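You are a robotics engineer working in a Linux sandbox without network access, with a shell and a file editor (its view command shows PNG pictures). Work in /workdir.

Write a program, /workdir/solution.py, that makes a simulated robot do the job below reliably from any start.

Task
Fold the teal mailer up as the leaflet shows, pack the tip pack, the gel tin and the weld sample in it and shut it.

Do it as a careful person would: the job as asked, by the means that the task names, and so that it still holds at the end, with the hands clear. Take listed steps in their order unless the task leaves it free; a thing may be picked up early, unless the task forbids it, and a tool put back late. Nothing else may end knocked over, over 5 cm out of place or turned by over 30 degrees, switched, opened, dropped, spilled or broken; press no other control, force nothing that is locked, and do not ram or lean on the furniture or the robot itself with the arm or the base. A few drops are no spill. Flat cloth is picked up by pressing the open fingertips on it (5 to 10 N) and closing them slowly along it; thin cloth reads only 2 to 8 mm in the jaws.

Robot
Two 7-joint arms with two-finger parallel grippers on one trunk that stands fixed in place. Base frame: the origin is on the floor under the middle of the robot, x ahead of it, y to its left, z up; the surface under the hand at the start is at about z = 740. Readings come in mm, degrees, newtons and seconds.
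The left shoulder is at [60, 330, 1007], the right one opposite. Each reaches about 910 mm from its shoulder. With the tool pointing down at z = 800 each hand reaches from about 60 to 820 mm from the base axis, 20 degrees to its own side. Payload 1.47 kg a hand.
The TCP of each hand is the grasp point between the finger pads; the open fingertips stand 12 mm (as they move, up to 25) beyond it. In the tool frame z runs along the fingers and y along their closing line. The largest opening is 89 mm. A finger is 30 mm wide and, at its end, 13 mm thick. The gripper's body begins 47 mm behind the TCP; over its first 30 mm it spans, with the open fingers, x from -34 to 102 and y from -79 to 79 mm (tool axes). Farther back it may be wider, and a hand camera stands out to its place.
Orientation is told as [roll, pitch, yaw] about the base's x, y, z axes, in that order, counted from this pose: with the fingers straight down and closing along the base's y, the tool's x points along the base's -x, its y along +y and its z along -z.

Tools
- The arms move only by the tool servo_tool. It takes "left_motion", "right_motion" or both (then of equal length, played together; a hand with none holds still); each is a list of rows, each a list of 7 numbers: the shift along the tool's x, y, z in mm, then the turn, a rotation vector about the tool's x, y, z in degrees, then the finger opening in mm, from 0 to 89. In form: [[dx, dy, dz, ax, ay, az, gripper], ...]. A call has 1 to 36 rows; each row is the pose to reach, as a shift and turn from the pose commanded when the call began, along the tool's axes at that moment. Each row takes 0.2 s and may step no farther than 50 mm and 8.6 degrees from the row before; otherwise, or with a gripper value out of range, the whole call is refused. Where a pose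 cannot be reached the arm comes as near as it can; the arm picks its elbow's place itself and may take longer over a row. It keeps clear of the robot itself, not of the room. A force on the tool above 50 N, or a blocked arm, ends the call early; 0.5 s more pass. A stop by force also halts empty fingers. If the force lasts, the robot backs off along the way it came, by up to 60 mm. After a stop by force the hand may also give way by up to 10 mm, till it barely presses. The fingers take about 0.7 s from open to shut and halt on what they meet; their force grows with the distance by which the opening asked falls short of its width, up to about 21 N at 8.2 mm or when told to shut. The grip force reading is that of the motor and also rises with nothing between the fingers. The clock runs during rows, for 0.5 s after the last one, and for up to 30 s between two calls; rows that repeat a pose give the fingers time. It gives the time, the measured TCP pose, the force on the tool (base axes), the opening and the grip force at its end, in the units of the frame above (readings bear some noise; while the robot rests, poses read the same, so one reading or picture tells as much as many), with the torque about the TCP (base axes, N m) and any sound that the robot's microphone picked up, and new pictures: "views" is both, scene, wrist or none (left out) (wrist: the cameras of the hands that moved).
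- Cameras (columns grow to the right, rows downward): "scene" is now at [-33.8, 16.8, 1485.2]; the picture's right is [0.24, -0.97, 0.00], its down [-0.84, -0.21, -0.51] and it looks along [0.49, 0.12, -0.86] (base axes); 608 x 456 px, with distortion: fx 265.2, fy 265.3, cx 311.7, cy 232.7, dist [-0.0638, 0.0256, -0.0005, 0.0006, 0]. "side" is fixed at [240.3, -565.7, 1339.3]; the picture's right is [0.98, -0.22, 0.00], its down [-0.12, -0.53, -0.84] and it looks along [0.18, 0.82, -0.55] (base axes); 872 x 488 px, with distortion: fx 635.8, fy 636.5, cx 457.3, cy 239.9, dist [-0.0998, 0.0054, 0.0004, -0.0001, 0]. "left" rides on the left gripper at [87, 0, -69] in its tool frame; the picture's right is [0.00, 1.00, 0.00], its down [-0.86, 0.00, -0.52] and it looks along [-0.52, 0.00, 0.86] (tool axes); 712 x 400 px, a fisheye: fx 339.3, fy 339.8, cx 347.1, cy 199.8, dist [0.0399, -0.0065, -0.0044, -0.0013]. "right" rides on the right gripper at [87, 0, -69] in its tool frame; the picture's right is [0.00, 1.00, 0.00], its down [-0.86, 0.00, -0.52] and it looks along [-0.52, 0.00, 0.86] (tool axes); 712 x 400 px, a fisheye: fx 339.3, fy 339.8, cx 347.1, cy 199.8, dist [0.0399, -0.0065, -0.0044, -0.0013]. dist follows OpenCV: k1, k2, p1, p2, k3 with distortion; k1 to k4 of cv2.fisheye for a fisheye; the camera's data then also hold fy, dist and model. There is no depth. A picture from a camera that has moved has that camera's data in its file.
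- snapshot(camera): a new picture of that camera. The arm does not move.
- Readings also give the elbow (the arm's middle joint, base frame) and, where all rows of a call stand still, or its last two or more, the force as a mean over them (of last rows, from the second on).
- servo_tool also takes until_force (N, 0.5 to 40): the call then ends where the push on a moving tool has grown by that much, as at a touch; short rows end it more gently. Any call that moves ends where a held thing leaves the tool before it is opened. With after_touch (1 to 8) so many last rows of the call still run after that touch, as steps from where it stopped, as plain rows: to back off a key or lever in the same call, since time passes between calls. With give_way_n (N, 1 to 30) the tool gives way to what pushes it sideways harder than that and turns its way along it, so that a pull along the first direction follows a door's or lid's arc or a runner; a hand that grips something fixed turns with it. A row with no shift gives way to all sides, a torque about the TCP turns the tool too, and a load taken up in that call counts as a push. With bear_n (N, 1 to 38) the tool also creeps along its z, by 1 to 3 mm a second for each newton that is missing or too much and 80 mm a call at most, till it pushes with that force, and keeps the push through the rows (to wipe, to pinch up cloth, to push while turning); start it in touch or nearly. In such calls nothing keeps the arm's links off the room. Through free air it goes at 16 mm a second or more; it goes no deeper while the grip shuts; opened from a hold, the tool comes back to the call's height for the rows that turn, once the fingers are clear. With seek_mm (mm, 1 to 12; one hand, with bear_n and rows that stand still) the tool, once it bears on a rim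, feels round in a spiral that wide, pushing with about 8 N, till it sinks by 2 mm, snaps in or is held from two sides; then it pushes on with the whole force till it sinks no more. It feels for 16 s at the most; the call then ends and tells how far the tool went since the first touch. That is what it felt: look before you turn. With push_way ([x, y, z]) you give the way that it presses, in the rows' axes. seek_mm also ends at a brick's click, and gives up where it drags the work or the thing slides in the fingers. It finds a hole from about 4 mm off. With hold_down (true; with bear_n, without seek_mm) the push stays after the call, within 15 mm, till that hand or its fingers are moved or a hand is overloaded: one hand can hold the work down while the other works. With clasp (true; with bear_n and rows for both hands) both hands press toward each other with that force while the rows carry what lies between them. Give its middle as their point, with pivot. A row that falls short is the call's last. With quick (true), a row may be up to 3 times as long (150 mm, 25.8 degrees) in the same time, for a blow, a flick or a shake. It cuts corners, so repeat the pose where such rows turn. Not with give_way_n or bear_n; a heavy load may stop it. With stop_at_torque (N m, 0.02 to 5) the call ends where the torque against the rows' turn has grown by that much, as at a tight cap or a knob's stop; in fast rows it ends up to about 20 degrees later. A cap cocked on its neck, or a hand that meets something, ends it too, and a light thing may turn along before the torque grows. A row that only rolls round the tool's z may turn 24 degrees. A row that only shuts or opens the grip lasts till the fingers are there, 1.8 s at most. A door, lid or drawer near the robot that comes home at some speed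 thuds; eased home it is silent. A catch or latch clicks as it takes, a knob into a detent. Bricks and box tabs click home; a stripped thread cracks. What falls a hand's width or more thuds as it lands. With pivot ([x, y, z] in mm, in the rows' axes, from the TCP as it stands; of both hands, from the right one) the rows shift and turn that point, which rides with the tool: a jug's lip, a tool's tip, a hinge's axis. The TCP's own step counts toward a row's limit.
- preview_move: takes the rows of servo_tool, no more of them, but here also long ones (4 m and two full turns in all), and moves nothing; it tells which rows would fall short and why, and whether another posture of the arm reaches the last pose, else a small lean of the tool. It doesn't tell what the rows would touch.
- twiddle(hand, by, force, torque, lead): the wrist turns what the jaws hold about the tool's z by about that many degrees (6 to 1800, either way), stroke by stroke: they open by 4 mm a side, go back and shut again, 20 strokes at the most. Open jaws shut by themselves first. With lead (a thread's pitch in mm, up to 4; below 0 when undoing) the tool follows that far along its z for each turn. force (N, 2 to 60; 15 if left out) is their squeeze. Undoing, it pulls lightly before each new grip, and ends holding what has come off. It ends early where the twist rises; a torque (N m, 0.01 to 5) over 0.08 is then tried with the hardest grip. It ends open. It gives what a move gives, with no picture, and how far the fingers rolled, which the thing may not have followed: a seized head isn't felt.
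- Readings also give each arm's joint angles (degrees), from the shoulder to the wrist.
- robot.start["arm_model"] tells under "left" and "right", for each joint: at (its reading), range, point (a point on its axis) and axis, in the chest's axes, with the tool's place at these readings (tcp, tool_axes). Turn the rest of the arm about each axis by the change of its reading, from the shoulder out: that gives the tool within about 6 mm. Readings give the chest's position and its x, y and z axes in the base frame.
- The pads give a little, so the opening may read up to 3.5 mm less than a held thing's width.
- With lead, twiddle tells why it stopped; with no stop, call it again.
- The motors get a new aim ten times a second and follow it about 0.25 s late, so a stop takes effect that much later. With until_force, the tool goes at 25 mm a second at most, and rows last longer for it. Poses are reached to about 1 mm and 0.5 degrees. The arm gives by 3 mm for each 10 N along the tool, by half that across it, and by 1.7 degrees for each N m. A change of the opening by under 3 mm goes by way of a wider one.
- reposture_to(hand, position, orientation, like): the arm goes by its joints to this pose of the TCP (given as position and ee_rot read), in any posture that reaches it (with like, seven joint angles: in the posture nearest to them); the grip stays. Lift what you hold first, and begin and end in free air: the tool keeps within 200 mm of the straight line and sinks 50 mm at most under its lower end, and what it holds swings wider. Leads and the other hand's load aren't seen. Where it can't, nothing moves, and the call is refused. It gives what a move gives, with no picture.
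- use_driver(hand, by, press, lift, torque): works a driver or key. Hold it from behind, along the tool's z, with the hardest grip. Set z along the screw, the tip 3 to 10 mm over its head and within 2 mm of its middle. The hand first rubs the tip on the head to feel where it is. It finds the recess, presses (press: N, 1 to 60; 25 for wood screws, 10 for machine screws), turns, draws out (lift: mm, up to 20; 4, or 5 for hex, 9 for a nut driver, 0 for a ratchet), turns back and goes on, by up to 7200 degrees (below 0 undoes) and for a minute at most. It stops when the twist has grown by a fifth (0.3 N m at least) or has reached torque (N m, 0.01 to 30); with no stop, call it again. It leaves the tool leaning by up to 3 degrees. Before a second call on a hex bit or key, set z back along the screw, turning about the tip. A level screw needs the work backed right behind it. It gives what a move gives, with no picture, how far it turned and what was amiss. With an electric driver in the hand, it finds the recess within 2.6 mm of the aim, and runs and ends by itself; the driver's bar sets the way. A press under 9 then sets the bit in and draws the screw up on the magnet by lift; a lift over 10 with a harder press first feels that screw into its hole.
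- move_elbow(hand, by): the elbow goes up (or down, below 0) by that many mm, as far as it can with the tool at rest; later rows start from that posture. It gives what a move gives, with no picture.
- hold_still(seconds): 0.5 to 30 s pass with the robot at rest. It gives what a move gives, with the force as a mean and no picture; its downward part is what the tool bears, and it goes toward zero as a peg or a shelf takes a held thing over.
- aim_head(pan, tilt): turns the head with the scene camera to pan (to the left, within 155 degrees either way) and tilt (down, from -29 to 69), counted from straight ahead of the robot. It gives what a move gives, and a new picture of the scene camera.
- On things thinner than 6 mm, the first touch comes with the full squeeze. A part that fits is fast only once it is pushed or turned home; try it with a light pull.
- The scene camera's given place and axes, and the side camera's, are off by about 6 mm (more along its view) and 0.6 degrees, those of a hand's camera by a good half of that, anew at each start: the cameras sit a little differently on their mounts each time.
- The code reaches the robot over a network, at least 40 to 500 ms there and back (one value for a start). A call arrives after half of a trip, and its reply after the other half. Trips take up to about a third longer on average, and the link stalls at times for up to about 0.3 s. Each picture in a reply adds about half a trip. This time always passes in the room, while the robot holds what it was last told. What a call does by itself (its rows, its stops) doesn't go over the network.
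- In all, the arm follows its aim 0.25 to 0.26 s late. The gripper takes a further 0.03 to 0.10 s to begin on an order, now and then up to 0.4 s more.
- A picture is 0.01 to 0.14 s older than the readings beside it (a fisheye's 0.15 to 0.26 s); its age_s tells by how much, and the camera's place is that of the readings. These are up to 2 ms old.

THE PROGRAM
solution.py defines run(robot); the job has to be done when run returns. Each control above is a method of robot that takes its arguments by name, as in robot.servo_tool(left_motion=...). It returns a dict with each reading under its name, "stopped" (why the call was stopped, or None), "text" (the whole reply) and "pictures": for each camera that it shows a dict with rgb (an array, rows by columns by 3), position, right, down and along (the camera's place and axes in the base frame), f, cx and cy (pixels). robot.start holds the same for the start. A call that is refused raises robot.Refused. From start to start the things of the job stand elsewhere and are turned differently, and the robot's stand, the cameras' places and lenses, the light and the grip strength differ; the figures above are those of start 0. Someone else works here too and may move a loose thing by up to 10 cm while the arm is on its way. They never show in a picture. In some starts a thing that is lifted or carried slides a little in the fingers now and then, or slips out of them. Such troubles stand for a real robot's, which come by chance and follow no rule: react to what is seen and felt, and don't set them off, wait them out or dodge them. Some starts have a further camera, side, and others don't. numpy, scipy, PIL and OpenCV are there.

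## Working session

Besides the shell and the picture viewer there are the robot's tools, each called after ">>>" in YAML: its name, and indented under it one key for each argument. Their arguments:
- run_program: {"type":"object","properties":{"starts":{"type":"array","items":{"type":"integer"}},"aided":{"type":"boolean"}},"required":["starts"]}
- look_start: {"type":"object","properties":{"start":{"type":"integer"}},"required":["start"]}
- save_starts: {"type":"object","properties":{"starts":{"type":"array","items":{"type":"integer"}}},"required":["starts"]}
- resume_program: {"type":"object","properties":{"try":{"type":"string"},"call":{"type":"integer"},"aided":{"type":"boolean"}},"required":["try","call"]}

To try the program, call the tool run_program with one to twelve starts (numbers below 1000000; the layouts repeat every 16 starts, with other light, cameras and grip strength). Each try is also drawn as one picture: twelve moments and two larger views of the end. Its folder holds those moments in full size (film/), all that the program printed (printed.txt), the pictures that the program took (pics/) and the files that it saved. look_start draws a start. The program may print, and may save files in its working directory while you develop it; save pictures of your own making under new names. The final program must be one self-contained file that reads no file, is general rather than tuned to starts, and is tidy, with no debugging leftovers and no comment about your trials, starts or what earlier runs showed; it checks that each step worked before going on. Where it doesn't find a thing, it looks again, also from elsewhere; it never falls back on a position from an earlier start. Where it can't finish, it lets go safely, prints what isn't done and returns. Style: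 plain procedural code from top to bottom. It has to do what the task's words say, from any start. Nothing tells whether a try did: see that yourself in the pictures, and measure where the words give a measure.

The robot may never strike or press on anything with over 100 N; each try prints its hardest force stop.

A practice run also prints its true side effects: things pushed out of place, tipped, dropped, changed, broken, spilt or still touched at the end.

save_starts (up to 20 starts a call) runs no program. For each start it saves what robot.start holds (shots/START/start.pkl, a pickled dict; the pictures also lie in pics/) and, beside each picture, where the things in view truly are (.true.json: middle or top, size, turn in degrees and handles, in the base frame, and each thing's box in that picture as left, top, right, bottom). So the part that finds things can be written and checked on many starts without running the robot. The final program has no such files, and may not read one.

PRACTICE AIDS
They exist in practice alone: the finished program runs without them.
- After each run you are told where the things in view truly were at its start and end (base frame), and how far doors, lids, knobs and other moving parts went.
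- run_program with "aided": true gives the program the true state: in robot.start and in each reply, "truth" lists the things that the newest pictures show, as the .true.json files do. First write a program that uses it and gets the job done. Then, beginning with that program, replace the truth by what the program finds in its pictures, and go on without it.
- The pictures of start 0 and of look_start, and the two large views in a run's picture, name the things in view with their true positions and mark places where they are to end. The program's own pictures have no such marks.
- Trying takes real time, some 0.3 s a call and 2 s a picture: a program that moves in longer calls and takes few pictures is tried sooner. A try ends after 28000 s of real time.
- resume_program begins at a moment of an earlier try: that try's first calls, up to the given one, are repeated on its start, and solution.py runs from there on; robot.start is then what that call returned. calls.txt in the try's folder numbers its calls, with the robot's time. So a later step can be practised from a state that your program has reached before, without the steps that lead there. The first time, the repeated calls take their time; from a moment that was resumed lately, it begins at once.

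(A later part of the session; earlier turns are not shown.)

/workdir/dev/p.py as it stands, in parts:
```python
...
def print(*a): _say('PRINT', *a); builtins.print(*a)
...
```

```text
truly, at the end (base frame, mm): teal mailer middle [379.0, 278.0, 741.0], turned -105.0 degrees; tip pack middle [392.0, 321.0, 751.0], turned 163.0 degrees; teal mailer inside top [383.0, 276.0, 743.0], turned -105.0 degrees; gel tin middle [369.0, 238.0, 752.0], turned -138.0 degrees; weld sample middle [378.0, 280.0, 752.0], turned 165.0 degrees; teal mailer left wall top middle [403.0, 365.0, 800.0], turned to 81.8 degrees (shut 90.0, open 0.0); teal mailer left lid wing middle [402.0, 356.0, 776.0], turned to 90.2 degrees (shut 90.0, open 0.0); teal mailer left front ear middle [372.0, 373.0, 771.0], turned to 89.4 degrees (shut 90.0, open 0.0); teal mailer left outer wall middle [404.0, 368.0, 771.0], turned to 89.6 degrees (shut 90.0, open 0.0); teal mailer left inner wall middle [402.0, 361.0, 772.0], turned to 97.4 degrees (shut 90.0, open 0.0); teal mailer left back ear middle [430.0, 357.0, 769.0], turned to 89.5 degrees (shut 90.0, open 0.0); practice torch middle [416.0, 670.0, 801.0], turned -90.0 degrees; teal mailer lid middle [379.0, 277.0, 797.0], turned to 91.3 degrees (shut 90.0, open 0.0); teal mailer front wall middle [326.0, 292.0, 770.0], turned to 84.0 degrees (shut 90.0, open 0.0); teal mailer tuck flap middle [332.0, 291.0, 769.0], turned to 88.1 degrees (shut 90.0, open 0.0); teal mailer back wall middle [428.0, 264.0, 771.0], turned to 91.3 degrees (shut 90.0, open 0.0)
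truly, parts that move: teal mailer left back ear turns from 90 (shut) to 0 (open) degrees: 0 at the start, -22.4 to 145.3 on the way, 89.5 at the end; teal mailer left lid wing turns from 90 (shut) to 0 (open) degrees: 0 at the start, 0 to 157.9 on the way, 90.2 at the end; teal mailer left outer wall turns from 90 (shut) to 0 (open) degrees: -0 at the start, -0.1 to 90.5 on the way, 89.6 at the end; teal mailer back wall turns from 90 (shut) to 0 (open) degrees: -0 at the start, -0 to 146 on the way, 91.3 at the end; teal mailer left wall top turns from 90 (shut) to 0 (open) degrees: -0 at the start, -0.8 to 94.6 on the way, 81.8 at the end; teal mailer lid turns from 90 (shut) to 0 (open) degrees: -0 at the start, -2.6 to 91.3 on the way, 91.3 at the end; teal mailer left inner wall turns from 90 (shut) to 0 (open) degrees: -0 at the start, -4.1 to 111.6 on the way, 97.4 at the end; teal mailer tuck flap turns from 90 (shut) to 0 (open) degrees: -0 at the start, -1.6 to 118.3 on the way, 88.1 at the end
Trouble with shutting the lid: the tuck flap meets the front wall.
The mailer is folded, packed and shut.

start 103: the program ran to its end; ended at 1460 s after 889 calls; force stops 0; side effects: none; picture: runs/066_start103/film.png
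truly, at the start (base frame, mm): teal mailer middle [548.0, 218.0, 741.0], turned 52.0 degrees; tip pack middle [649.0, -30.0, 748.0], turned -74.0 degrees; teal mailer inside top [545.0, 220.0, 743.0], turned 52.0 degrees; gel tin middle [398.0, -109.0, 749.0], turned -41.0 degrees; weld sample middle [563.0, -55.0, 749.0], turned -126.0 degrees; teal mailer left lid wing middle [359.0, 236.0, 741.0], turned to 0.0 degrees (shut 90.0, open 0.0); teal mailer lid middle [423.0, 317.0, 741.0], turned to -0.0 degrees (shut 90.0, open 0.0); teal mailer left back ear middle [416.0, 179.0, 741.0], turned to 0.0 degrees (shut 90.0, open 0.0); teal mailer tuck flap middle [364.0, 364.0, 741.0], turned to -0.0 degrees (shut 90.0, open 0.0); teal mailer back wall middle [485.0, 268.0, 741.0], turned to -0.0 degrees (shut 90.0, open 0.0); teal mailer left inner wall middle [432.0, 72.0, 741.0], turned to -0.0 degrees (shut 90.0, open 0.0); teal mailer right lid wing middle [487.0, 398.0, 741.0], turned to 0.0 degrees (shut 90.0, open 0.0); teal mailer left outer wall middle [472.0, 122.0, 741.0], turned to -0.0 degrees (shut 90.0, open 0.0); teal mailer left wall top middle [452.0, 96.0, 741.0], turned to -0.0 degrees (shut 90.0, open 0.0); teal mailer left front ear middle [540.0, 80.0, 741.0], turned to -0.0 degrees (shut 90.0, open 0.0); teal mailer right back ear middle [556.0, 355.0, 741.0], turned to 0.0 degrees (shut 90.0, open 0.0)
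truly, at the end (base frame, mm): teal mailer middle [407.0, 266.0, 741.0], turned -105.0 degrees; tip pack middle [418.0, 309.0, 751.0], turned -16.0 degrees; teal mailer inside top [411.0, 265.0, 743.0], turned -105.0 degrees; gel tin middle [397.0, 225.0, 752.0], turned 0.0 degrees; weld sample middle [408.0, 268.0, 752.0], turned -15.0 degrees; teal mailer left wall top middle [430.0, 354.0, 800.0], turned to 84.0 degrees (shut 90.0, open 0.0); teal mailer left front ear middle [399.0, 362.0, 771.0], turned to 89.4 degrees (shut 90.0, open 0.0); teal mailer left lid wing middle [429.0, 346.0, 776.0], turned to 89.1 degrees (shut 90.0, open 0.0); teal mailer left outer wall middle [431.0, 357.0, 771.0], turned to 89.5 degrees (shut 90.0, open 0.0); teal mailer left inner wall middle [429.0, 350.0, 772.0], turned to 95.2 degrees (shut 90.0, open 0.0); practice torch middle [467.0, 670.0, 801.0], turned -90.0 degrees; teal mailer left back ear middle [457.0, 346.0, 769.0], turned to 89.5 degrees (shut 90.0, open 0.0); teal mailer lid middle [407.0, 266.0, 797.0], turned to 91.3 degrees (shut 90.0, open 0.0); teal mailer front wall middle [354.0, 280.0, 770.0], turned to 85.0 degrees (shut 90.0, open 0.0); teal mailer tuck flap middle [359.0, 279.0, 769.0], turned to 88.1 degrees (shut 90.0, open 0.0); teal mailer back wall middle [456.0, 253.0, 771.0], turned to 91.3 degrees (shut 90.0, open 0.0)
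truly, parts that move: teal mailer left lid wing turns from 90 (shut) to 0 (open) degrees: 0 at the start, 0 to 160.9 on the way, 89.1 at the end; teal mailer lid turns from 90 (shut) to 0 (open) degrees: -0 at the start, -2.9 to 91.3 on the way, 91.3 at the end; teal mailer left back ear turns from 90 (shut) to 0 (open) degrees: 0 at the start, -26.3 to 146.1 on the way, 89.5 at the end; teal mailer tuck flap turns from 90 (shut) to 0 (open) degrees: -0 at the start, -0 to 115.5 on the way, 88.1 at the end; teal mailer back wall turns from 90 (shut) to 0 (open) degrees: -0 at the start, -0 to 147.3 on the way, 91.3 at the end; teal mailer left inner wall turns from 90 (shut) to 0 (open) degrees: -0 at the start, -5.7 to 117.6 on the way, 95.2 at the end; teal mailer right lid wing turns from 90 (shut) to 0 (open) degrees: 0 at the start, 0 to 161.7 on the way, 91 at the end; teal mailer left outer wall turns from 90 (shut) to 0 (open) degrees: -0 at the start, -0.1 to 90.5 on the way, 89.5 at the end
The mailer is folded, packed and shut.

start 104: the program ran to its end; ended at 1084 s after 602 calls; force stops 0; side effects: none; picture: runs/066_start104/film.png
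truly, at the start (base frame, mm): teal mailer middle [325.0, 281.0, 741.0], turned -91.0 degrees; tip pack middle [623.0, 97.0, 748.0], turned 41.0 degrees; teal mailer inside top [329.0, 281.0, 743.0], turned -91.0 degrees; gel tin middle [642.0, -60.0, 749.0], turned -180.0 degrees; weld sample middle [447.0, -34.0, 749.0], turned -133.0 degrees; teal mailer left back ear middle [405.0, 392.0, 741.0], turned to 0.0 degrees (shut 90.0, open 0.0); teal mailer left lid wing middle [486.0, 382.0, 741.0], turned to 0.0 degrees (shut 90.0, open 0.0); practice torch middle [417.0, 670.0, 801.0], turned -90.0 degrees; teal mailer left inner wall middle [327.0, 467.0, 741.0], turned to -0.0 degrees (shut 90.0, open 0.0); teal mailer left wall top middle [327.0, 435.0, 741.0], turned to -0.0 degrees (shut 90.0, open 0.0); teal mailer left outer wall middle [326.0, 403.0, 741.0], turned to -0.0 degrees (shut 90.0, open 0.0); teal mailer right lid wing middle [483.0, 176.0, 741.0], turned to 0.0 degrees (shut 90.0, open 0.0); teal mailer lid middle [484.0, 279.0, 741.0], turned to -0.0 degrees (shut 90.0, open 0.0); teal mailer back wall middle [405.0, 280.0, 741.0], turned to -0.0 degrees (shut 90.0, open 0.0); teal mailer tuck flap middle [559.0, 278.0, 741.0], turned to -0.0 degrees (shut 90.0, open 0.0); teal mailer right back ear middle [403.0, 167.0, 741.0], turned to 0.0 degrees (shut 90.0, open 0.0)
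truly, at the end (base frame, mm): teal mailer middle [416.0, 459.0, 741.0], turned -122.0 degrees; tip pack middle [607.0, 195.0, 748.0], turned 36.0 degrees; teal mailer inside top [419.0, 457.0, 743.0], turned -122.0 degrees; gel tin middle [642.0, -60.0, 749.0], turned -180.0 degrees; weld sample middle [447.0, -34.0, 749.0], turned -133.0 degrees; teal mailer tuck flap middle [470.0, 425.0, 924.0], turned to 1.0 degrees (shut 90.0, open 0.0); teal mailer lid middle [467.0, 427.0, 849.0], turned to 3.6 degrees (shut 90.0, open 0.0); teal mailer right lid wing middle [413.0, 339.0, 849.0], turned to 0.6 degrees (shut 90.0, open 0.0); teal mailer left lid wing middle [521.0, 515.0, 849.0], turned to 0.1 degrees (shut 90.0, open 0.0); teal mailer right wall top middle [368.0, 382.0, 800.0], turned to 85.9 degrees (shut 90.0, open 0.0); teal mailer left wall top middle [463.0, 536.0, 800.0], turned to 78.7 degrees (shut 90.0, open 0.0); teal mailer front wall middle [371.0, 486.0, 770.0], turned to 88.2 degrees (shut 90.0, open 0.0); teal mailer back wall middle [462.0, 430.0, 770.0], turned to 83.6 degrees (shut 90.0, open 0.0); teal mailer right inner wall middle [370.0, 385.0, 772.0], turned to 93.4 degrees (shut 90.0, open 0.0); teal mailer right outer wall middle [367.0, 379.0, 771.0], turned to 89.5 degrees (shut 90.0, open 0.0); teal mailer right front ear middle [343.0, 398.0, 770.0], turned to 89.4 degrees (shut 90.0, open 0.0)
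truly, parts that move: teal mailer left back ear turns from 90 (shut) to 0 (open) degrees: 0 at the start, -22.5 to 143.5 on the way, 89.4 at the end; teal mailer left lid wing turns from 90 (shut) to 0 (open) degrees: 0 at the start, 0 to 0.1 on the way, 0.1 at the end; teal mailer left inner wall turns from 90 (shut) to 0 (open) degrees: -0 at the start, -11.4 to 113.2 on the way, 100.5 at the end; teal mailer left wall top turns from 90 (shut) to 0 (open) degrees: -0 at the start, -0 to 86 on the way, 78.7 at the end; teal mailer left outer wall turns from 90 (shut) to 0 (open) degrees: -0 at the start, -0.1 to 90.5 on the way, 89.6 at the end; teal mailer right lid wing turns from 90 (shut) to 0 (open) degrees: 0 at the start, 0 to 0.8 on the way, 0.6 at the end; teal mailer lid turns from 90 (shut) to 0 (open) degrees: -0 at the start, -0 to 13.8 on the way, 3.6 at the end; teal mailer back wall turns from 90 (shut) to 0 (open) degrees: -0 at the start, -0 to 146.1 on the way, 83.6 at the end
Trouble with packing the tip pack: the mailer has moved.
Trouble with packing the tip pack: the right hand cannot reach its place.
Trouble with packing the tip pack: the right hand cannot reach its place.
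Trouble with packing the tip pack: the right hand cannot reach its place.
Not done: packing the tip pack, and whatever comes after it.

start 106: the program ran to its end; ended at 1449 s after 818 calls; force stops 0; side effects: none; picture: runs/066_start106/film.png
truly, at the start (base frame, mm): teal mailer middle [325.0, 155.0, 741.0], turned -68.0 degrees; tip pack middle [324.0, -168.0, 748.0], turned 170.0 degrees; teal mailer inside top [329.0, 157.0, 743.0], turned -68.0 degrees; gel tin middle [426.0, -144.0, 749.0], turned 2.0 degrees; weld sample middle [534.0, -118.0, 749.0], turned -175.0 degrees; teal mailer right inner wall middle [394.0, -18.0, 741.0], turned to -0.0 degrees (shut 90.0, open 0.0); teal mailer back wall middle [400.0, 185.0, 741.0], turned to -0.0 degrees (shut 90.0, open 0.0); teal mailer right back ear middle [440.0, 80.0, 741.0], turned to 0.0 degrees (shut 90.0, open 0.0); teal mailer right wall top middle [382.0, 11.0, 741.0], turned to -0.0 degrees (shut 90.0, open 0.0); teal mailer right lid wing middle [511.0, 118.0, 741.0], turned to 0.0 degrees (shut 90.0, open 0.0); teal mailer lid middle [473.0, 214.0, 741.0], turned to -0.0 degrees (shut 90.0, open 0.0); teal mailer right outer wall middle [370.0, 41.0, 741.0], turned to -0.0 degrees (shut 90.0, open 0.0); teal mailer tuck flap middle [543.0, 242.0, 741.0], turned to -0.0 degrees (shut 90.0, open 0.0); teal mailer left lid wing middle [435.0, 310.0, 741.0], turned to 0.0 degrees (shut 90.0, open 0.0); teal mailer left back ear middle [357.0, 289.0, 741.0], turned to 0.0 degrees (shut 90.0, open 0.0); teal mailer right front ear middle [293.0, 21.0, 741.0], turned to -0.0 degrees (shut 90.0, open 0.0)
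truly, at the end (base frame, mm): teal mailer middle [347.0, 198.0, 741.0], turned -117.0 degrees; tip pack middle [368.0, 237.0, 751.0], turned 152.0 degrees; teal mailer inside top [351.0, 196.0, 743.0], turned -117.0 degrees; gel tin middle [330.0, 161.0, 752.0], turned 37.0 degrees; weld sample middle [349.0, 199.0, 752.0], turned -29.0 degrees; practice torch middle [367.0, 570.0, 801.0], turned -90.0 degrees; teal mailer left wall top middle [388.0, 278.0, 800.0], turned to 82.6 degrees (shut 90.0, open 0.0); teal mailer left front ear middle [360.0, 292.0, 771.0], turned to 89.4 degrees (shut 90.0, open 0.0); teal mailer left outer wall middle [390.0, 281.0, 771.0], turned to 89.6 degrees (shut 90.0, open 0.0); teal mailer left lid wing middle [385.0, 270.0, 776.0], turned to 92.1 degrees (shut 90.0, open 0.0); teal mailer left inner wall middle [386.0, 275.0, 772.0], turned to 96.6 degrees (shut 90.0, open 0.0); teal mailer left back ear middle [413.0, 265.0, 769.0], turned to 89.5 degrees (shut 90.0, open 0.0); teal mailer lid middle [347.0, 198.0, 797.0], turned to 91.3 degrees (shut 90.0, open 0.0); teal mailer front wall middle [299.0, 223.0, 770.0], turned to 84.8 degrees (shut 90.0, open 0.0); teal mailer tuck flap middle [303.0, 220.0, 769.0], turned to 88.1 degrees (shut 90.0, open 0.0); teal mailer back wall middle [392.0, 175.0, 771.0], turned to 91.3 degrees (shut 90.0, open 0.0)
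truly, parts that move: teal mailer right inner wall turns from 90 (shut) to 0 (open) degrees: -0 at the start, -10 to 111.9 on the way, 96.6 at the end; teal mailer back wall turns from 90 (shut) to 0 (open) degrees: -0 at the start, -0 to 146.9 on the way, 91.3 at the end; teal mailer right back ear turns from 90 (shut) to 0 (open) degrees: 0 at the start, -24.9 to 143.7 on the way, 89.5 at the end; teal mailer right wall top turns from 90 (shut) to 0 (open) degrees: -0 at the start, -0.5 to 92.1 on the way, 82.6 at the end; teal mailer right lid wing turns from 90 (shut) to 0 (open) degrees: 0 at the start, 0 to 160 on the way, 90.5 at the end; teal mailer lid turns from 90 (shut) to 0 (open) degrees: -0 at the start, -2.8 to 91.4 on the way, 91.3 at the end; teal mailer right outer wall turns from 90 (shut) to 0 (open) degrees: -0 at the start, -0.1 to 90.5 on the way, 89.6 at the end; teal mailer tuck flap turns from 90 (shut) to 0 (open) degrees: -0 at the start, -2.6 to 106 on the way, 88.1 at the end
Trouble with shutting the lid: the lid stands at 51 degrees.
The mailer is folded, packed and shut.

start 108: the program ran to its end; ended at 1900 s after 917 calls; force stops 0; side effects: none; picture: runs/066_start108/film.png
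truly, at the start (base frame, mm): teal mailer middle [402.0, 185.0, 741.0], turned -52.0 degrees; tip pack middle [287.0, -97.0, 748.0], turned -6.0 degrees; teal mailer inside top [405.0, 187.0, 743.0], turned -52.0 degrees; gel tin middle [444.0, -77.0, 749.0], turned -74.0 degrees; weld sample middle [545.0, -191.0, 749.0], turned 178.0 degrees; teal mailer back wall middle [465.0, 235.0, 741.0], turned to -0.0 degrees (shut 90.0, open 0.0); teal mailer front wall middle [339.0, 135.0, 741.0], turned to 0.0 degrees (shut 90.0, open 0.0); teal mailer left outer wall middle [326.0, 281.0, 741.0], turned to -0.0 degrees (shut 90.0, open 0.0); teal mailer right outer wall middle [478.0, 89.0, 741.0], turned to -0.0 degrees (shut 90.0, open 0.0); teal mailer left back ear middle [394.0, 322.0, 741.0], turned to 0.0 degrees (shut 90.0, open 0.0); teal mailer right back ear middle [533.0, 146.0, 741.0], turned to 0.0 degrees (shut 90.0, open 0.0); teal mailer lid middle [527.0, 284.0, 741.0], turned to -0.0 degrees (shut 90.0, open 0.0); teal mailer left front ear middle [270.0, 224.0, 741.0], turned to -0.0 degrees (shut 90.0, open 0.0); teal mailer right front ear middle [409.0, 48.0, 741.0], turned to -0.0 degrees (shut 90.0, open 0.0); teal mailer left wall top middle [306.0, 306.0, 741.0], turned to -0.0 degrees (shut 90.0, open 0.0); teal mailer right wall top middle [498.0, 64.0, 741.0], turned to -0.0 degrees (shut 90.0, open 0.0)
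truly, at the end (base frame, mm): teal mailer middle [364.0, 216.0, 741.0], turned -116.0 degrees; tip pack middle [386.0, 258.0, 751.0], turned -27.0 degrees; teal mailer inside top [367.0, 215.0, 743.0], turned -116.0 degrees; gel tin middle [347.0, 178.0, 752.0], turned -43.0 degrees; weld sample middle [364.0, 217.0, 752.0], turned -25.0 degrees; practice torch middle [366.0, 620.0, 801.0], turned -90.0 degrees; teal mailer left wall top middle [403.0, 298.0, 800.0], turned to 80.1 degrees (shut 90.0, open 0.0); teal mailer left front ear middle [373.0, 312.0, 772.0], turned to 89.4 degrees (shut 90.0, open 0.0); teal mailer left outer wall middle [404.0, 301.0, 771.0], turned to 89.6 degrees (shut 90.0, open 0.0); teal mailer left lid wing middle [400.0, 290.0, 776.0], turned to 90.9 degrees (shut 90.0, open 0.0); teal mailer left inner wall middle [401.0, 294.0, 772.0], turned to 99.1 degrees (shut 90.0, open 0.0); teal mailer left back ear middle [428.0, 285.0, 769.0], turned to 89.5 degrees (shut 90.0, open 0.0); teal mailer lid middle [364.0, 216.0, 797.0], turned to 91.3 degrees (shut 90.0, open 0.0); teal mailer front wall middle [314.0, 240.0, 770.0], turned to 83.1 degrees (shut 90.0, open 0.0); teal mailer tuck flap middle [320.0, 238.0, 769.0], turned to 88.0 degrees (shut 90.0, open 0.0); teal mailer back wall middle [410.0, 194.0, 771.0], turned to 91.3 degrees (shut 90.0, open 0.0)
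truly, parts that move: teal mailer back wall turns from 90 (shut) to 0 (open) degrees: -0 at the start, -0 to 147.4 on the way, 91.3 at the end; teal mailer front wall turns from 90 (shut) to 0 (open) degrees: 0 at the start, 0 to 149.6 on the way, 83.1 at the end; teal mailer left outer wall turns from 90 (shut) to 0 (open) degrees: -0 at the start, -0.1 to 90.5 on the way, 89.6 at the end; teal mailer right outer wall turns from 90 (shut) to 0 (open) degrees: -0 at the start, -0.4 to 90.5 on the way, 89.5 at the end; teal mailer left back ear turns from 90 (shut) to 0 (open) degrees: 0 at the start, -26.7 to 143.1 on the way, 89.5 at the end; teal mailer right back ear turns from 90 (shut) to 0 (open) degrees: 0 at the start, -26.7 to 148.3 on the way, 89.4 at the end; teal mailer lid turns from 90 (shut) to 0 (open) degrees: -0 at the start, -2.2 to 91.3 on the way, 91.3 at the end; teal mailer left front ear turns from 90 (shut) to 0 (open) degrees: -0 at the start, -39.1 to 150.5 on the way, 89.4 at the end
Trouble with folding the right wall: the right flap is not in the fingers.
Trouble with folding the right wall: the right flap is not in the fingers.
Trouble with shutting the lid: the tuck flap meets the front wall.
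The mailer is folded, packed and shut.

start 109: the program ran to its end; ended at 1656 s after 834 calls; force stops 0; side effects: none; picture: runs/066_start109/film.png
truly, at the start (base frame, mm): teal mailer middle [322.0, 253.0, 741.0], turned -81.0 degrees; tip pack middle [559.0, -61.0, 748.0], turned 146.0 degrees; teal mailer inside top [326.0, 253.0, 743.0], turned -81.0 degrees; gel tin middle [412.0, -13.0, 749.0], turned 152.0 degrees; weld sample middle [265.0, -24.0, 749.0], turned -129.0 degrees; teal mailer right inner wall middle [351.0, 69.0, 741.0], turned to -0.0 degrees (shut 90.0, open 0.0); teal mailer left back ear middle [382.0, 376.0, 741.0], turned to 0.0 degrees (shut 90.0, open 0.0); teal mailer left lid wing middle [463.0, 380.0, 741.0], turned to 0.0 degrees (shut 90.0, open 0.0); teal mailer back wall middle [401.0, 266.0, 741.0], turned to -0.0 degrees (shut 90.0, open 0.0); teal mailer lid middle [479.0, 278.0, 741.0], turned to -0.0 degrees (shut 90.0, open 0.0); teal mailer right wall top middle [346.0, 100.0, 741.0], turned to -0.0 degrees (shut 90.0, open 0.0); teal mailer left outer wall middle [302.0, 374.0, 741.0], turned to -0.0 degrees (shut 90.0, open 0.0); teal mailer left wall top middle [297.0, 406.0, 741.0], turned to -0.0 degrees (shut 90.0, open 0.0); teal mailer left inner wall middle [292.0, 437.0, 741.0], turned to -0.0 degrees (shut 90.0, open 0.0); teal mailer right back ear middle [418.0, 154.0, 741.0], turned to 0.0 degrees (shut 90.0, open 0.0); teal mailer right outer wall middle [341.0, 132.0, 741.0], turned to -0.0 degrees (shut 90.0, open 0.0)
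truly, at the end (base frame, mm): teal mailer middle [363.0, 246.0, 741.0], turned -108.0 degrees; tip pack middle [382.0, 287.0, 751.0], turned 160.0 degrees; teal mailer inside top [367.0, 244.0, 743.0], turned -108.0 degrees; gel tin middle [355.0, 197.0, 752.0], turned -177.0 degrees; weld sample middle [361.0, 247.0, 752.0], turned -19.0 degrees; teal mailer left wall top middle [391.0, 331.0, 800.0], turned to 81.9 degrees (shut 90.0, open 0.0); teal mailer left lid wing middle [389.0, 323.0, 776.0], turned to 90.2 degrees (shut 90.0, open 0.0); teal mailer left outer wall middle [392.0, 335.0, 771.0], turned to 89.6 degrees (shut 90.0, open 0.0); teal mailer left front ear middle [362.0, 341.0, 770.0], turned to 89.4 degrees (shut 90.0, open 0.0); teal mailer left inner wall middle [390.0, 328.0, 772.0], turned to 97.4 degrees (shut 90.0, open 0.0); practice torch middle [366.0, 670.0, 801.0], turned -90.0 degrees; teal mailer left back ear middle [418.0, 322.0, 769.0], turned to 89.5 degrees (shut 90.0, open 0.0); teal mailer lid middle [363.0, 246.0, 797.0], turned to 91.3 degrees (shut 90.0, open 0.0); teal mailer front wall middle [313.0, 262.0, 770.0], turned to 87.4 degrees (shut 90.0, open 0.0); teal mailer tuck flap middle [316.0, 261.0, 769.0], turned to 88.2 degrees (shut 90.0, open 0.0); teal mailer back wall middle [411.0, 230.0, 771.0], turned to 91.3 degrees (shut 90.0, open 0.0)
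truly, parts that move: teal mailer right inner wall turns from 90 (shut) to 0 (open) degrees: -0 at the start, -11.1 to 110.8 on the way, 94.4 at the end; teal mailer left back ear turns from 90 (shut) to 0 (open) degrees: 0 at the start, -27.8 to 143.5 on the way, 89.5 at the end; teal mailer left lid wing turns from 90 (shut) to 0 (open) degrees: 0 at the start, 0 to 158.5 on the way, 90.2 at the end; teal mailer back wall turns from 90 (shut) to 0 (open) degrees: -0 at the start, -0 to 147.8 on the way, 91.3 at the end; teal mailer lid turns from 90 (shut) to 0 (open) degrees: -0 at the start, -2 to 91.3 on the way, 91.3 at the end; teal mailer right wall top turns from 90 (shut) to 0 (open) degrees: -0 at the start, -0.5 to 97.4 on the way, 84.8 at the end; teal mailer left outer wall turns from 90 (shut) to 0 (open) degrees: -0 at the start, -0.1 to 90.8 on the way, 89.6 at the end; teal mailer left wall top turns from 90 (shut) to 0 (open) degrees: -0 at the start, -0 to 91.4 on the way, 81.9 at the end
Trouble with shutting the lid: the lid stands at 53 degrees.
The mailer is folded, packed and shut.

start 111: the program ran to its end; ended at 1513 s after 771 calls; force stops 0; side effects: none; picture: runs/066_start111/film.png
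truly, at the start (base frame, mm): teal mailer middle [353.0, 271.0, 741.0], turned -76.0 degrees; tip pack middle [348.0, -20.0, 748.0], turned 45.0 degrees; teal mailer inside top [357.0, 272.0, 743.0], turned -76.0 degrees; gel tin middle [620.0, -38.0, 749.0], turned -23.0 degrees; weld sample middle [495.0, 57.0, 749.0], turned -20.0 degrees; teal mailer right inner wall middle [397.0, 90.0, 741.0], turned to -0.0 degrees (shut 90.0, open 0.0); teal mailer right wall top middle [389.0, 120.0, 741.0], turned to -0.0 degrees (shut 90.0, open 0.0); teal mailer right outer wall middle [382.0, 152.0, 741.0], turned to -0.0 degrees (shut 90.0, open 0.0); teal mailer left back ear middle [403.0, 399.0, 741.0], turned to 0.0 degrees (shut 90.0, open 0.0); teal mailer right back ear middle [456.0, 180.0, 741.0], turned to 0.0 degrees (shut 90.0, open 0.0); teal mailer left outer wall middle [324.0, 390.0, 741.0], turned to -0.0 degrees (shut 90.0, open 0.0); teal mailer left wall top middle [316.0, 421.0, 741.0], turned to -0.0 degrees (shut 90.0, open 0.0); teal mailer back wall middle [431.0, 290.0, 741.0], turned to -0.0 degrees (shut 90.0, open 0.0); teal mailer left lid wing middle [483.0, 409.0, 741.0], turned to 0.0 degrees (shut 90.0, open 0.0); teal mailer right front ear middle [302.0, 143.0, 741.0], turned to -0.0 degrees (shut 90.0, open 0.0); teal mailer left inner wall middle [309.0, 452.0, 741.0], turned to -0.0 degrees (shut 90.0, open 0.0)
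truly, at the end (base frame, mm): teal mailer middle [375.0, 287.0, 741.0], turned -105.0 degrees; tip pack middle [386.0, 331.0, 751.0], turned 164.0 degrees; teal mailer inside top [379.0, 286.0, 743.0], turned -105.0 degrees; gel tin middle [363.0, 250.0, 752.0], turned 23.0 degrees; weld sample middle [376.0, 290.0, 752.0], turned -16.0 degrees; teal mailer left wall top middle [398.0, 374.0, 800.0], turned to 79.1 degrees (shut 90.0, open 0.0); teal mailer left lid wing middle [397.0, 364.0, 776.0], turned to 93.8 degrees (shut 90.0, open 0.0); teal mailer left outer wall middle [399.0, 377.0, 771.0], turned to 89.6 degrees (shut 90.0, open 0.0); teal mailer left inner wall middle [397.0, 370.0, 773.0], turned to 100.1 degrees (shut 90.0, open 0.0); teal mailer left front ear middle [369.0, 382.0, 770.0], turned to 89.4 degrees (shut 90.0, open 0.0); teal mailer left back ear middle [426.0, 366.0, 769.0], turned to 89.5 degrees (shut 90.0, open 0.0); teal mailer lid middle [375.0, 287.0, 797.0], turned to 91.3 degrees (shut 90.0, open 0.0); teal mailer front wall middle [324.0, 300.0, 770.0], turned to 87.4 degrees (shut 90.0, open 0.0); teal mailer tuck flap middle [328.0, 299.0, 769.0], turned to 88.2 degrees (shut 90.0, open 0.0); teal mailer back wall middle [424.0, 274.0, 771.0], turned to 91.3 degrees (shut 90.0, open 0.0); practice torch middle [416.0, 720.0, 801.0], turned -90.0 degrees
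truly, parts that move: teal mailer right inner wall turns from 90 (shut) to 0 (open) degrees: -0 at the start, -7.8 to 115.6 on the way, 94.8 at the end; teal mailer right wall top turns from 90 (shut) to 0 (open) degrees: -0 at the start, -0.5 to 94.1 on the way, 84.5 at the end; teal mailer right outer wall turns from 90 (shut) to 0 (open) degrees: -0 at the start, -0.3 to 90.5 on the way, 89.5 at the end; teal mailer left back ear turns from 90 (shut) to 0 (open) degrees: 0 at the start, -23.7 to 143.3 on the way, 89.5 at the end; teal mailer right back ear turns from 90 (shut) to 0 (open) degrees: 0 at the start, -23.7 to 145.3 on the way, 89.5 at the end; teal mailer left outer wall turns from 90 (shut) to 0 (open) degrees: -0 at the start, -0.1 to 90.4 on the way, 89.6 at the end; teal mailer left wall top turns from 90 (shut) to 0 (open) degrees: -0 at the start, -4 to 91.7 on the way, 79.1 at the end; teal mailer back wall turns from 90 (shut) to 0 (open) degrees: -0 at the start, -0 to 146.5 on the way, 91.3 at the end
The mailer is folded, packed and shut.
```

```bash
cd /workdir; W=190 ./lg2 66 104 "checkpoint fold_side_right" | head -36
```

```text
== checkpoint fold_side_R 888.5 real 1550 err [-1.6 1.4 0.5] {L bk ear:-8, R fr ear:-6, R bk ear:-10, R top:-6, R inner:7}
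 posture L [17 -27 -29 120 -13 84 82]
 posture R [-114 28 146 119 -15 85 126]
 item tip pack scene [621. 99. 42.] ([623.0, 97.0, 748.0], 41.0, 0) score 0.80
 posture R [17 49 33 69 -29 60 10]
 item tip pack R [621. 96. 42.] ([623.0, 97.0, 748.0], 41.0, 0) score 0.92
917 travel<pick r [113 282 79] F [0 -1 1] g 66.3 e1.0 
 item tip pack R [621. 96. 42.] ([623.0, 97.0, 748.0], 41.0, 0) score 0.90
921 travel<pick r [113 281 38] F [1 1 0] g 66.3 e2.0 
 item tip pack R [603. 195. 33.] ([607.0, 195.0, 748.0], 36.0, 0) score 0.86
926 travel<pick r [22 238 122] F [0 -1 0] g 66.3 e1.0 
 item tip pack R [606. 195. 36.] ([607.0, 195.0, 748.0], 36.0, 0) score 0.92
930 travel<pick r [22 241 81] F [0 0 -1] g 66.3 e1.2 
 item tip pack R [606. 195. 36.] ([607.0, 195.0, 748.0], 36.0, 0) score 0.89
935 travel<pick r [23 243 41] F [-1 -1 0] g 66.3 e1.9 
 item tip pack R [606. 195. 36.] ([607.0, 195.0, 748.0], 36.0, 0) score 0.82
939 pick<pack r [22 243 38] F [1 0 0] g 66.3 e1.1 
940 pick<pack r [22 243 12] F [0 0 1] g 66.3 e1.6 
942 pick<pack r [20 243 6] F [0 -1 0] g 40.0 gf23 e1.0 
944 pick<pack r [21 243 91] F [0 0 -2] g 40.0 gf23 e1.3 
948 travel<lay_in r [250 -10 89] F [0 0 -1] g 40.0 gf23 e0.9 x:337, yaw:-126 
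 look lay_in<pack err [-1.7 -0.7 0. ] {L bk ear:-9, R fr ear:-7, R bk ear:-11, R top:-7, R inner:7} mis 0.00 {} 3s
955 travel<lay_in r [-40 0 89] F [1 0 0] g 40.0 gf23 e1.2 x:395, y:465, yaw:-135 
 look look<look err [-2.8 -76.1 44.4] {L bk ear:-9, R fr ear:-7, R bk ear:-11, R top:-7, R inner:7} mis 0.21 {} 2s
PRINT Trouble with packing the tip pack:the mailer has moved.
964 travel<let_go r [191 216 30] F [0 0 -1] g 40.0 gf23 e1.9 x:416, y:459, yaw:-122 
965 let_go r [192 217 12] F [0 0 0] g 40.0 gf22 e0.0 stopped in row 5 (R hand): changed by as much as was asked
967 let_go r [192 216 14] F [1 0 0] g 52.4 e0.5 
968 let_go r [203 205 72] F [0 0 0] g 52.4 e0.6 
 posture R [-114 28 145 120 -16 84 126]
 look look_afresh err [-0.7 -0.8 0.2] {L bk ear:-9, R fr ear:-7, R bk ear:-11, R top:-7, R inner:7} mis 0.00 {bk:86, base:2, fr:90, lid:2} 18s
 posture R [40 37 44 92 -44 60 -48]
1000 travel<has_arrived r [120 -19 128] F [0 0 -1] g 88.8 e0.0 R hand out of reach, approached as far as the arm can:row 5 (row 5:the arm is stretched; short by 13.0 mm and 0.0 degrees)
PRINT Trouble with packing the tip pack:the R hand cannot reach its place.
1001 let_go r [119 -19 129] F [-1 0 0] g 88.8 e0.7 
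1003 let_go r [129 -28 175] F [0 0 0] g 88.8 e0.0 R hand out of reach, approached as far as the arm can:row 4 (row 4:the arm is stretched; short by 14.0 mm and 0.0 degrees)
```

```bash
cd /workdir && W=150 ./lg2 66 108 "checkpoint fold_side_left" "checkpoint fold_side_right" | grep -v "posture\|let_go\|bear<\|pinch_wall" | cut -c1-150 | head -70
```

```text
== checkpoint fold_side_L 934.2 real 1548 err [-0. 0.4 0.2] {L bk ear:-8}
 look look<look err [0.4 1.5 0.1] {L bk ear:-8} mis 0.03 {} 1s
 look look<look err [-0.8 0.8 0. ] {L bk ear:-8} mis 0.03 {} 1s
982 catch_edge<raise_side r [203 -11 50] F [1 0 1] g 39.5 e2.5 
985 catch_edge<raise_side r [204 -10 6] F [-1 0 1] g 39.5 e0.8 
990 catch_edge<raise_side r [204 -10 3] F [1 -1 1] g 39.5 e1.8 
992 catch_edge<raise_side r [200 -10 3] F [5 1 8] g 40.3 gf3 e2.4 
998 raise_side<fold_side r [161 -9 66] F [0 -1 0] g 39.9 e2.0 
1003 raise_side<fold_side r [203 -9 15] F [-1 0 0] g 39.9 e1.1 y:210 
1006 raise_side<fold_side r [147 -9 46] F [1 1 0] g 39.9 e0.7 
1009 raise_side<fold_side r [166 -9 39] F [1 0 -1] g 0.0 gf22 e0.9 
PRINT Trouble with folding the R:the R flap is not in the fingers.
 look look_afresh err [-0.1 0.5 0. ] {L bk ear:-9} mis 0.00 {bk:83, base:0, fr:88, lid:2} 24s
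 look look<look err [0. 0.5 0.1] {L bk ear:-9} mis 0.03 {} 1s
 look look<look err [0.5 0.9 -0.4] {L bk ear:-9} mis 0.03 {} 1s
1089 catch_edge<raise_side r [202 -13 57] F [-1 -1 1] g 39.7 e5.7 
1092 catch_edge<raise_side r [205 -11 6] F [0 -1 0] g 39.7 e2.2 
1097 catch_edge<raise_side r [204 -9 3] F [1 -1 4] g 40.1 e2.5 
1098 catch_edge<raise_side r [200 -10 3] F [5 1 8] g 40.9 gf3 e2.6 
1104 raise_side<fold_side r [161 -12 64] F [1 0 1] g 39.7 e1.9 
1110 raise_side<fold_side r [204 -10 15] F [0 -1 0] g 39.7 e0.7 
1113 raise_side<fold_side r [149 -12 46] F [1 0 0] g 39.7 e2.4 
1115 raise_side<fold_side r [168 -11 40] F [0 -1 -1] g 0.0 gf23 e2.1 
PRINT Trouble with folding the R:the R flap is not in the fingers.
 look look_afresh err [-0.1 1.1 -0.3] {L bk ear:-9} mis 0.00 {bk:83, base:-1, fr:88, lid:2} 31s
 look look<look err [0.1 1.5 -0.3] {L bk ear:-9} mis 0.03 {} 1s
 look look<look err [-0.2 1.4 -0.4] {L bk ear:-8} mis 0.03 {} 1s
1195 catch_edge<raise_side r [202 -10 50] F [0 0 0] g 39.7 e2.0 
1198 catch_edge<raise_side r [204 -10 5] F [0 0 0] g 39.7 e1.5 
1202 catch_edge<raise_side r [204 -9 3] F [0 0 3] g 39.7 e1.2 
1204 catch_edge<raise_side r [200 -10 3] F [1 0 1] g 39.7 e1.3 
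1206 catch_edge<raise_side r [197 -10 2] F [8 0 6] g 40.7 gf3 e2.2 
1211 raise_side<fold_side r [160 -10 62] F [5 1 9] g 40.3 gf2 e0.7 R top:10, R inner:57, y:213 
1217 raise_side<fold_side r [203 -10 14] F [0 0 0] g 39.6 e1.3 R top:4, R inner:29, y:211 
1220 raise_side<fold_side r [147 -10 46] F [2 0 1] g 39.9 e0.3 R outer:7, R top:14, R inner:55 
1222 raise_side<fold_side r [166 -11 38] F [3 0 0] g 3.0 gf25 e1.4 R top:12, R inner:51, y:213 
1227 raise_side<fold_side r [93 -10 95] F [7 1 7] g 3.0 gf25 e2.8 R fr ear:90, R outer:90, R top:5, R inner:-10 
1232 raise_side<fold_side r [134 -10 84] F [4 -2 6] g 3.0 gf25 e3.0 R fr ear:85, R outer:56, R top:8, R inner:14 
1234 raise_side<fold_side r [134 -10 83] F [1 0 0] g 16.0 e2.1 R top:6, R inner:11 
1236 raise_side<fold_side r [191 -11 129] F [1 0 0] g 16.0 e2.1 R inner:9, y:211 
 look look<look err [-0.4 1.8 -0.3] {L bk ear:-8, R outer:-9, R top:7, R inner:-6} mis 0.03 {R outer:47} 2s
1243 bend_over<fold_side r [126 -9 72] F [0 0 0] g 49.8 e1.8 R fr ear:89, R bk ear:89, R outer:88 
1246 bend_over<fold_side r [108 -9 57] F [0 1 7] g 55.8 e4.3 R outer:90, R top:39, R inner:40 
1255 bend_over<fold_side r [80 -11 51] F [1 0 0] g 54.9 e1.1 R outer:86, R top:72, R inner:26 
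1258 lock_side<fold_side r [85 -10 29] F [0 1 2] g 32.1 gf2 e1.4 R outer:89, R top:94, R inner:55 
1260 lock_side<fold_side r [94 -10 30] F [1 0 5] g 12.6 gf21 e1.9 R outer:90, R top:69, R inner:111 
1262 lock_side<fold_side r [92 -10 30] F [2 -1 4] g 9.2 gf15 e2.0 
1264 lock_side<fold_side r [92 -10 30] F [5 0 9] g 9.2 gf15 e3.3 
1265 lock_side<fold_side r [92 -10 30] F [7 -1 12] g 9.2 gf14 e5.9 
1266 lock_side<fold_side r [91 -10 28] F [10 -1 20] g 9.7 gf15 e7.5 R top:80, R inner:101 heard:click
1268 lock_side<fold_side r [92 -10 27] F [1 0 0] g 24.8 e1.1 
1269 lock_side<fold_side r [90 -9 75] F [0 0 0] g 24.8 e1.0 
1270 press_top<fold_side r [90 -9 75] F [0 1 0] g 0.0 gf23 e1.3 
1272 press_top<fold_side r [91 -10 62] F [0 0 0] g 0.0 gf23 e1.2 
1277 press_top<fold_side r [101 -12 140] F [1 -2 1] g 59.9 e3.7 
1279 leave_wall<fold_side l [-88 -29 35] F [1 0 0] g 29.7 e2.2 
1281 leave_wall<fold_side l [-186 -50 134] F [0 0 0] g 29.7 e2.6 
 look look<look err [0. 1. -0.3] {L bk ear:-8, R bk ear:-9, R top:-9, R inner:9} mis 0.02 {R outer:88} 1s
== checkpoint fold_side_R 1286.3 real 2118 err [0. 1. -0.3] {L bk ear:-8, R bk ear:-9, R top:-9, R inner:9}
```

```bash
cd /workdir && cat > tmp/c.py <<'E'
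import glob,re
for who in ('raise_side','raise_front'):
  print(who)
  for f in sorted(glob.glob('/workdir/runs/06[456]_*/log.txt')):
    seqs=[];cur=[]
    for l in open(f):
        m=re.match(r'\d+ catch_edge<%s (\w) \[(.*?)\] F \[(.*?)\]'%who,l)
        if m:
            p=list(map(int,m[2].split())); F=list(map(int,m[3].split())); k=0 if who=='raise_side' else 1
            if p[2]>30 and cur: seqs.append(cur); cur=[]
            cur.append((m[1],abs(p[k]),(F[k] if p[k]>0 else -F[k]),F[2]))
    if cur: seqs.append(cur)
    print(' '.join(s[0][0]+':'+'>'.join('%d(%d,%d)'%x[1:] for x in s[3:]) for s in seqs),end=' | ')
  print()
E
python3 tmp/c.py; for s in 96 97 100 101 103 111 99 102 106 108 109; do echo $s $(W=120 ./lg2 66 $s "checkpoint fold_wing_left" | grep "steer_tuck" | sed 's/.*shut_lid r //; s/ g [0-9.]*//; s/gf[0-9]*//; s/tuck flap/t/; s/stopped.*/STOP/; s/, [xy]:[0-9]*//g; s/ e[0-9.]*//' | tr '\n' '|'); done
```

```text
raise_side
l:200(2,2)>197(4,1)>196(7,4) r:200(4,7)>197(2,4)>195(6,6) | l:200(2,3)>197(3,2)>196(6,5) r:199(0,0)>197(6,5) | l:200(2,4)>197(2,3)>196(7,2) | l:202(1,3)>197(2,4)>196(8,2) r:201(4,6)>197(2,4)>196(6,5) | l:200(3,3)>197(3,3)>196(8,1) r:199(2,4)>196(3,5)>194(8,7) | l:199(2,2)>197(3,4)>196(5,3) r:200(2,5)>197(4,5)>195(6,5) | l:202(1,4)>197(1,4)>197(4,2)>196(8,2) r:200(2,4)>197(4,5)>196(6,4) | l:199(1,3)>197(3,4)>196(7,3) r:200(2,4)>196(4,4)>195(6,5) | l:200(1,2)>197(2,2)>196(6,2) r:199(2,4)>197(4,3)>195(8,7) | l:200(3,3)>197(3,4)>196(7,1) r:201(3,3)>197(4,3)>196(7,7) | l:201(1,2)>198(4,4)>197(8,2) r:200(2,5)>197(4,4)>196(6,7) | l:201(1,4)>198(3,4)>197(8,2) r:200(2,3)>196(4,5)>195(8,7) | l:199(1,2)>198(4,4)>197(8,0) r:200(3,4)>197(6,7) | l:200(1,3)>197(3,3)>197(9,1) r:201(3,7)>198(3,5)>196(8,6) | l:201(2,4)>197(3,3)>197(8,2) r:200(3,4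)>198(7,7) | l:202(2,4)>197(1,4)>196(6,0) r:200(3,3)>197(3,4)>197(6,6) | l:200(1,4)>197(4,2)>196(9,1) r:201(4,6)>197(2,2)>196(7,7) | l:201(2,5)>197(4,5)>197(8,0) r:200(3,6)>197(4,4)>195(7,6) | l:200(2,2)>198(6,4) r:199(3,4)>197(4,4)>196(8,7) | l:201(1,3)>198(2,4)>197(4,2)>196(7,4) r:200(3,2)>197(3,6)>196(7,6) | l:202(2,3)>198(3,2)>197(7,1) r:200(4,5)>197(3,5)>196(8,7) | l:200(1,3)>198(5,2) r:200(2,4)>197(4,5)>195(7,6) | l:201(3,4)>197(2,4)>196(7,1) r:200(2,6)>197(5,4) | l:200(2,4)>197(7,0) r:200(3,7)>197(3,5)>196(7,6) | l:201(2,4)>197(5,2) r:200(2,4)>197(4,4)>196(7,7) | l:200(2,4)>198(7,0) r:199(1,3)>197(5,6) | l:202(2,3)>199(2,4)>197(5,0) r:200(5,8) r:200(5,8) r:200(1,1)>197(8,6) | l:199(1,3)>198(4,3)>198(11,1) r:199(2,3)>197(5,5) | l:201(2,4)>197(4,4)>196(7,4) r:200(2,3)>197(5,6) | l:200(1,4)>196(3,4)>196(7,3) r:199(3,4)>197(5,6) | l:201(3,4)>197(3,4)>196(7,3) r:200(2,4)>197(4,5)>197(7,6) | l:200(2,3)>198(6,3) r:198(2,3)>196(4,3)>195(9,6) | 
raise_front
r:90(1,3)>85(1,3)>84(3,4)>83(4,4)>83(5,6)>82(5,2)>82(7,5) | r:90(2,4)>86(2,4)>82(3,2)>82(4,4)>81(7,3)>80(7,6)>79(8,2) | r:91(2,4)>87(2,3)>85(2,4)>83(3,4)>83(5,3)>82(7,2)>81(8,3) | r:90(2,4)>88(3,5)>84(3,4)>83(4,3)>83(5,4)>82(6,4)>81(7,4) | r:91(2,2)>87(2,4)>85(3,4)>84(4,3)>83(4,3)>82(7,3)>82(7,4)>80(9,4) | r:91(2,3)>87(2,4)>84(3,3)>84(5,4)>83(6,3)>82(8,3) | r:93(2,4)>88(3,3)>86(2,4)>84(4,3)>84(6,4)>83(7,4)>82(7,4)>81(9,4) | r:88(1,2)>86(2,4)>84(4,5)>83(5,5)>83(5,5)>81(6,3)>81(9,4) | r:89(1,3)>86(2,4)>84(3,3)>84(4,5)>83(5,4)>82(8,5) | r:89(2,2)>85(2,5)>83(2,3)>82(4,1)>82(5,2)>81(8,4) | r:91(2,4)>85(0,2)>85(3,3)>84(5,4)>83(7,4)>82(7,4) | r:91(2,3)>86(1,4)>84(2,3)>83(5,2)>83(6,4)>82(8,5) | r:93(2,4)>89(3,4)>86(3,4)>83(3,4)>83(3,4)>83(6,4)>81(6,4)>81(9,4) | r:90(2,3)>86(3,3)>85(4,4)>85(4,5)>84(6,4)>83(7,5)>82(8,2) | r:91(3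,4)>85(0,3)>84(3,3)>84(4,3)>83(6,4)>82(6,2)>81(9,3) | r:91(2,4)>87(2,4)>84(3,4)>84(4,4)>83(5,3)>82(6,3)>82(8,4) | r:90(2,3)>87(3,4)>83(3,4)>83(6,3)>82(6,4)>82(7,5) | r:90(2,5)>87(1,4)>84(3,4)>84(6,3)>84(6,3)>83(8,2) | r:92(2,4)>88(3,4)>84(4,4)>84(5,4)>83(7,3)>83(8,2) | r:90(1,3)>87(1,4)>84(2,4)>84(4,3)>83(4,2)>82(8,4) | r:89(2,2)>85(2,4)>83(3,5)>83(4,4)>82(6,4)>81(8,4) | r:90(1,3)>87(2,4)>84(2,3)>83(3,5)>82(5,3)>82(6,2)>81(8,4) | r:91(2,4)>87(1,4)>84(3,3)>84(4,4)>83(5,4)>82(7,4)>81(7,4) | r:92(2,5)>88(3,6)>84(2,4)>84(4,3)>83(5,4)>83(7,4) | r:92(2,5)>88(3,6)>85(1,4)>83(1,5)>82(4,2)>82(6,5)>81(7,2) | r:88(1,3)>87(2,3)>84(4,4)>84(5,4)>83(7,4)>82(7,4) | r:90(2,3)>88(3,5)>83(2,3)>83(5,3)>82(6,3)>81(7,4)>81(7,5) | r:91(1,4)>87(2,2)>84(2,4)>83(3,5)>83(5,5)>82(6,4)>81(6,5)>80(8,2) | r:90(1,4)>85(2,4)>83(2,5)>83(3,2)>83(5,3)>82(6,3)>81(6,4)>80(8,4) | r:92(2,4)>86(1,2)>85(3,5)>85(5,4)>84(5,5)>83(7,2)>82(7,5) | r:89(1,3)>85(2,2)>84(3,5)>83(5,3)>82(6,3)>81(7,5)>81(9,5) | r:91(2,4)>86(2,5)>83(2,3)>83(4,4)>83(5,3)>82(7,4) | 
96 [-2 -11 117] F [1 -3 6] lid:38, t:112 |[-2 -19 106] F [-1 -2 4] lid:47, t:114 |[-2 -25 93] F [-1 -4 7] lid:57, t:112 |[-1 -29 82] F [0 -3 5] lid:68, t:108 |
97 [0 -12 116] F [1 -3 6] lid:38, t:116 |[0 -18 104] F [-1 -3 6] lid:47, t:119 |[0 -25 92] F [-2 -5 6] lid:58, t:117 |[0 -29 79] F [0 -4 5] lid:69, t:114 |
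100 [0 -11 116] F [1 -2 5] lid:36, t:117 |[0 -18 104] F [0 -3 6] lid:46, t:119 |[0 -24 92] F [-1 -3 5] lid:56, t:120 |[1 -28 80] F [-1 -2 4] lid:67, t:118 |
101 [-1 -13 118] F [-1 -2 7] lid:39, t:104 |[-2 -20 105] F [-1 -4 5] lid:49, t:106 |[-2 -26 92] F [0 -4 4] lid:60 |[-1 -29 80] F [0 -4 4] lid:70, t:101, yaw:-103 |
103 [-1 -11 118] F [0 -3 7] lid:37, t:110 |[0 -17 105] F [0 -4 7] lid:47, t:115 |[-1 -23 93] F [0 -3 5] lid:57 |[0 -28 81] F [1 -3 4] lid:68, t:112 |
111 [0 -11 115] F [0 -3 5] lid:38, t:115 |[0 -19 104] F [0 -2 5] lid:48 |[0 -25 91] F [1 -3 6] lid:58 |[0 -28 81] F [0 -3 5] lid:67, t:113 |
99 [2 -15 118] F [-1 2 3] lid:38, t:106 |[0 -26 106] F [-2 -1 4] lid:49, t:103 |[0 -32 94] F [1 -2 6] lid:59, t:99 |[0 -32 94] F [0 0 4] STOP|[0 -25 103] F [2 -3 4] lid:53 |[-1 -29 94] F [3 -1 11] lid:60, t:97 |[-1 -31 94] F [2 0 3] fr:87 STOP|[0 -12 114] F [1 -3 1] lid:42, t:113 |[-1 -19 103] F [1 -4 2] lid:50, t:114 |[-1 -23 91] F [2 -3 4] lid:59, t:116 |[-1 -27 81] F [2 -2 5] lid:67, t:114 |
102 [1 -17 118] F [0 1 2] lid:39, t:106 |[0 -27 106] F [2 -2 5] lid:50, t:102 |[-1 -32 94] F [0 -2 6] lid:60, t:98 |[-1 -34 94] F [0 0 2] fr:86 STOP|[0 -25 104] F [2 -3 4] lid:53 |[-1 -29 94] F [2 -1 7] lid:60 |[-1 -31 94] F [2 -1 3] fr:84, t:96, yaw:-104 STOP|[0 -12 115] F [0 -4 3] lid:41, t:113 |[0 -18 104] F [-1 -4 3] lid:50, t:117 |[0 -23 91] F [1 -4 2] lid:58 |[0 -27 81] F [3 -3 5] lid:67, t:115 |
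106 [-1 -17 120] F [0 1 3] lid:40, t:95 |[-1 -26 107] F [0 -2 3] lid:52, t:92 |[0 -33 92] F [1 -2 4] lid:63, t:88 |[0 -37 79] F [1 -3 3] lid:72, t:80 |[1 -14 114] F [2 -6 4] lid:49, t:104 |[1 -21 103] F [2 -8 4] lid:58, t:106 |[2 -27 90] F [2 -6 2] lid:67, t:104 |[1 -29 78] F [0 -7 2] lid:74 |
108 [2 -16 118] F [0 1 2] lid:38, t:106 |[0 -27 107] F [-1 -1 4] lid:49, t:103 |[-1 -32 95] F [1 -1 7] lid:59, t:98 |[-2 -34 94] F [1 -1 3] fr:84, t:95 STOP|[-1 -25 103] F [0 -2 3] lid:54, yaw:-116 |[0 -29 94] F [1 -3 7] lid:60, t:94 |[0 -29 94] F [1 -3 7] |[-1 -30 94] F [1 0 1] STOP|[2 -12 114] F [1 -4 5] lid:43, t:115 |[2 -19 102] F [2 -5 3] lid:52, t:118 |[1 -24 89] F [0 -5 3] lid:60 |[1 -28 80] F [1 -4 4] lid:68, t:115 |
109 [0 -18 119] F [0 1 2] lid:40, t:99 |[0 -26 107] F [0 -2 4] lid:50, t:96 |[1 -33 92] F [-1 -2 3] lid:63, t:90 |[1 -35 78] F [0 -4 2] lid:73, t:82 |[1 -35 78] F [0 -4 2] |[1 -15 115] F [2 -6 4] t:109 |[0 -21 103] F [0 -7 3] lid:55, t:113 |[0 -27 89] F [0 -6 2] lid:65 |[0 -31 79] F [-1 -7 2] lid:72, t:108 |
```

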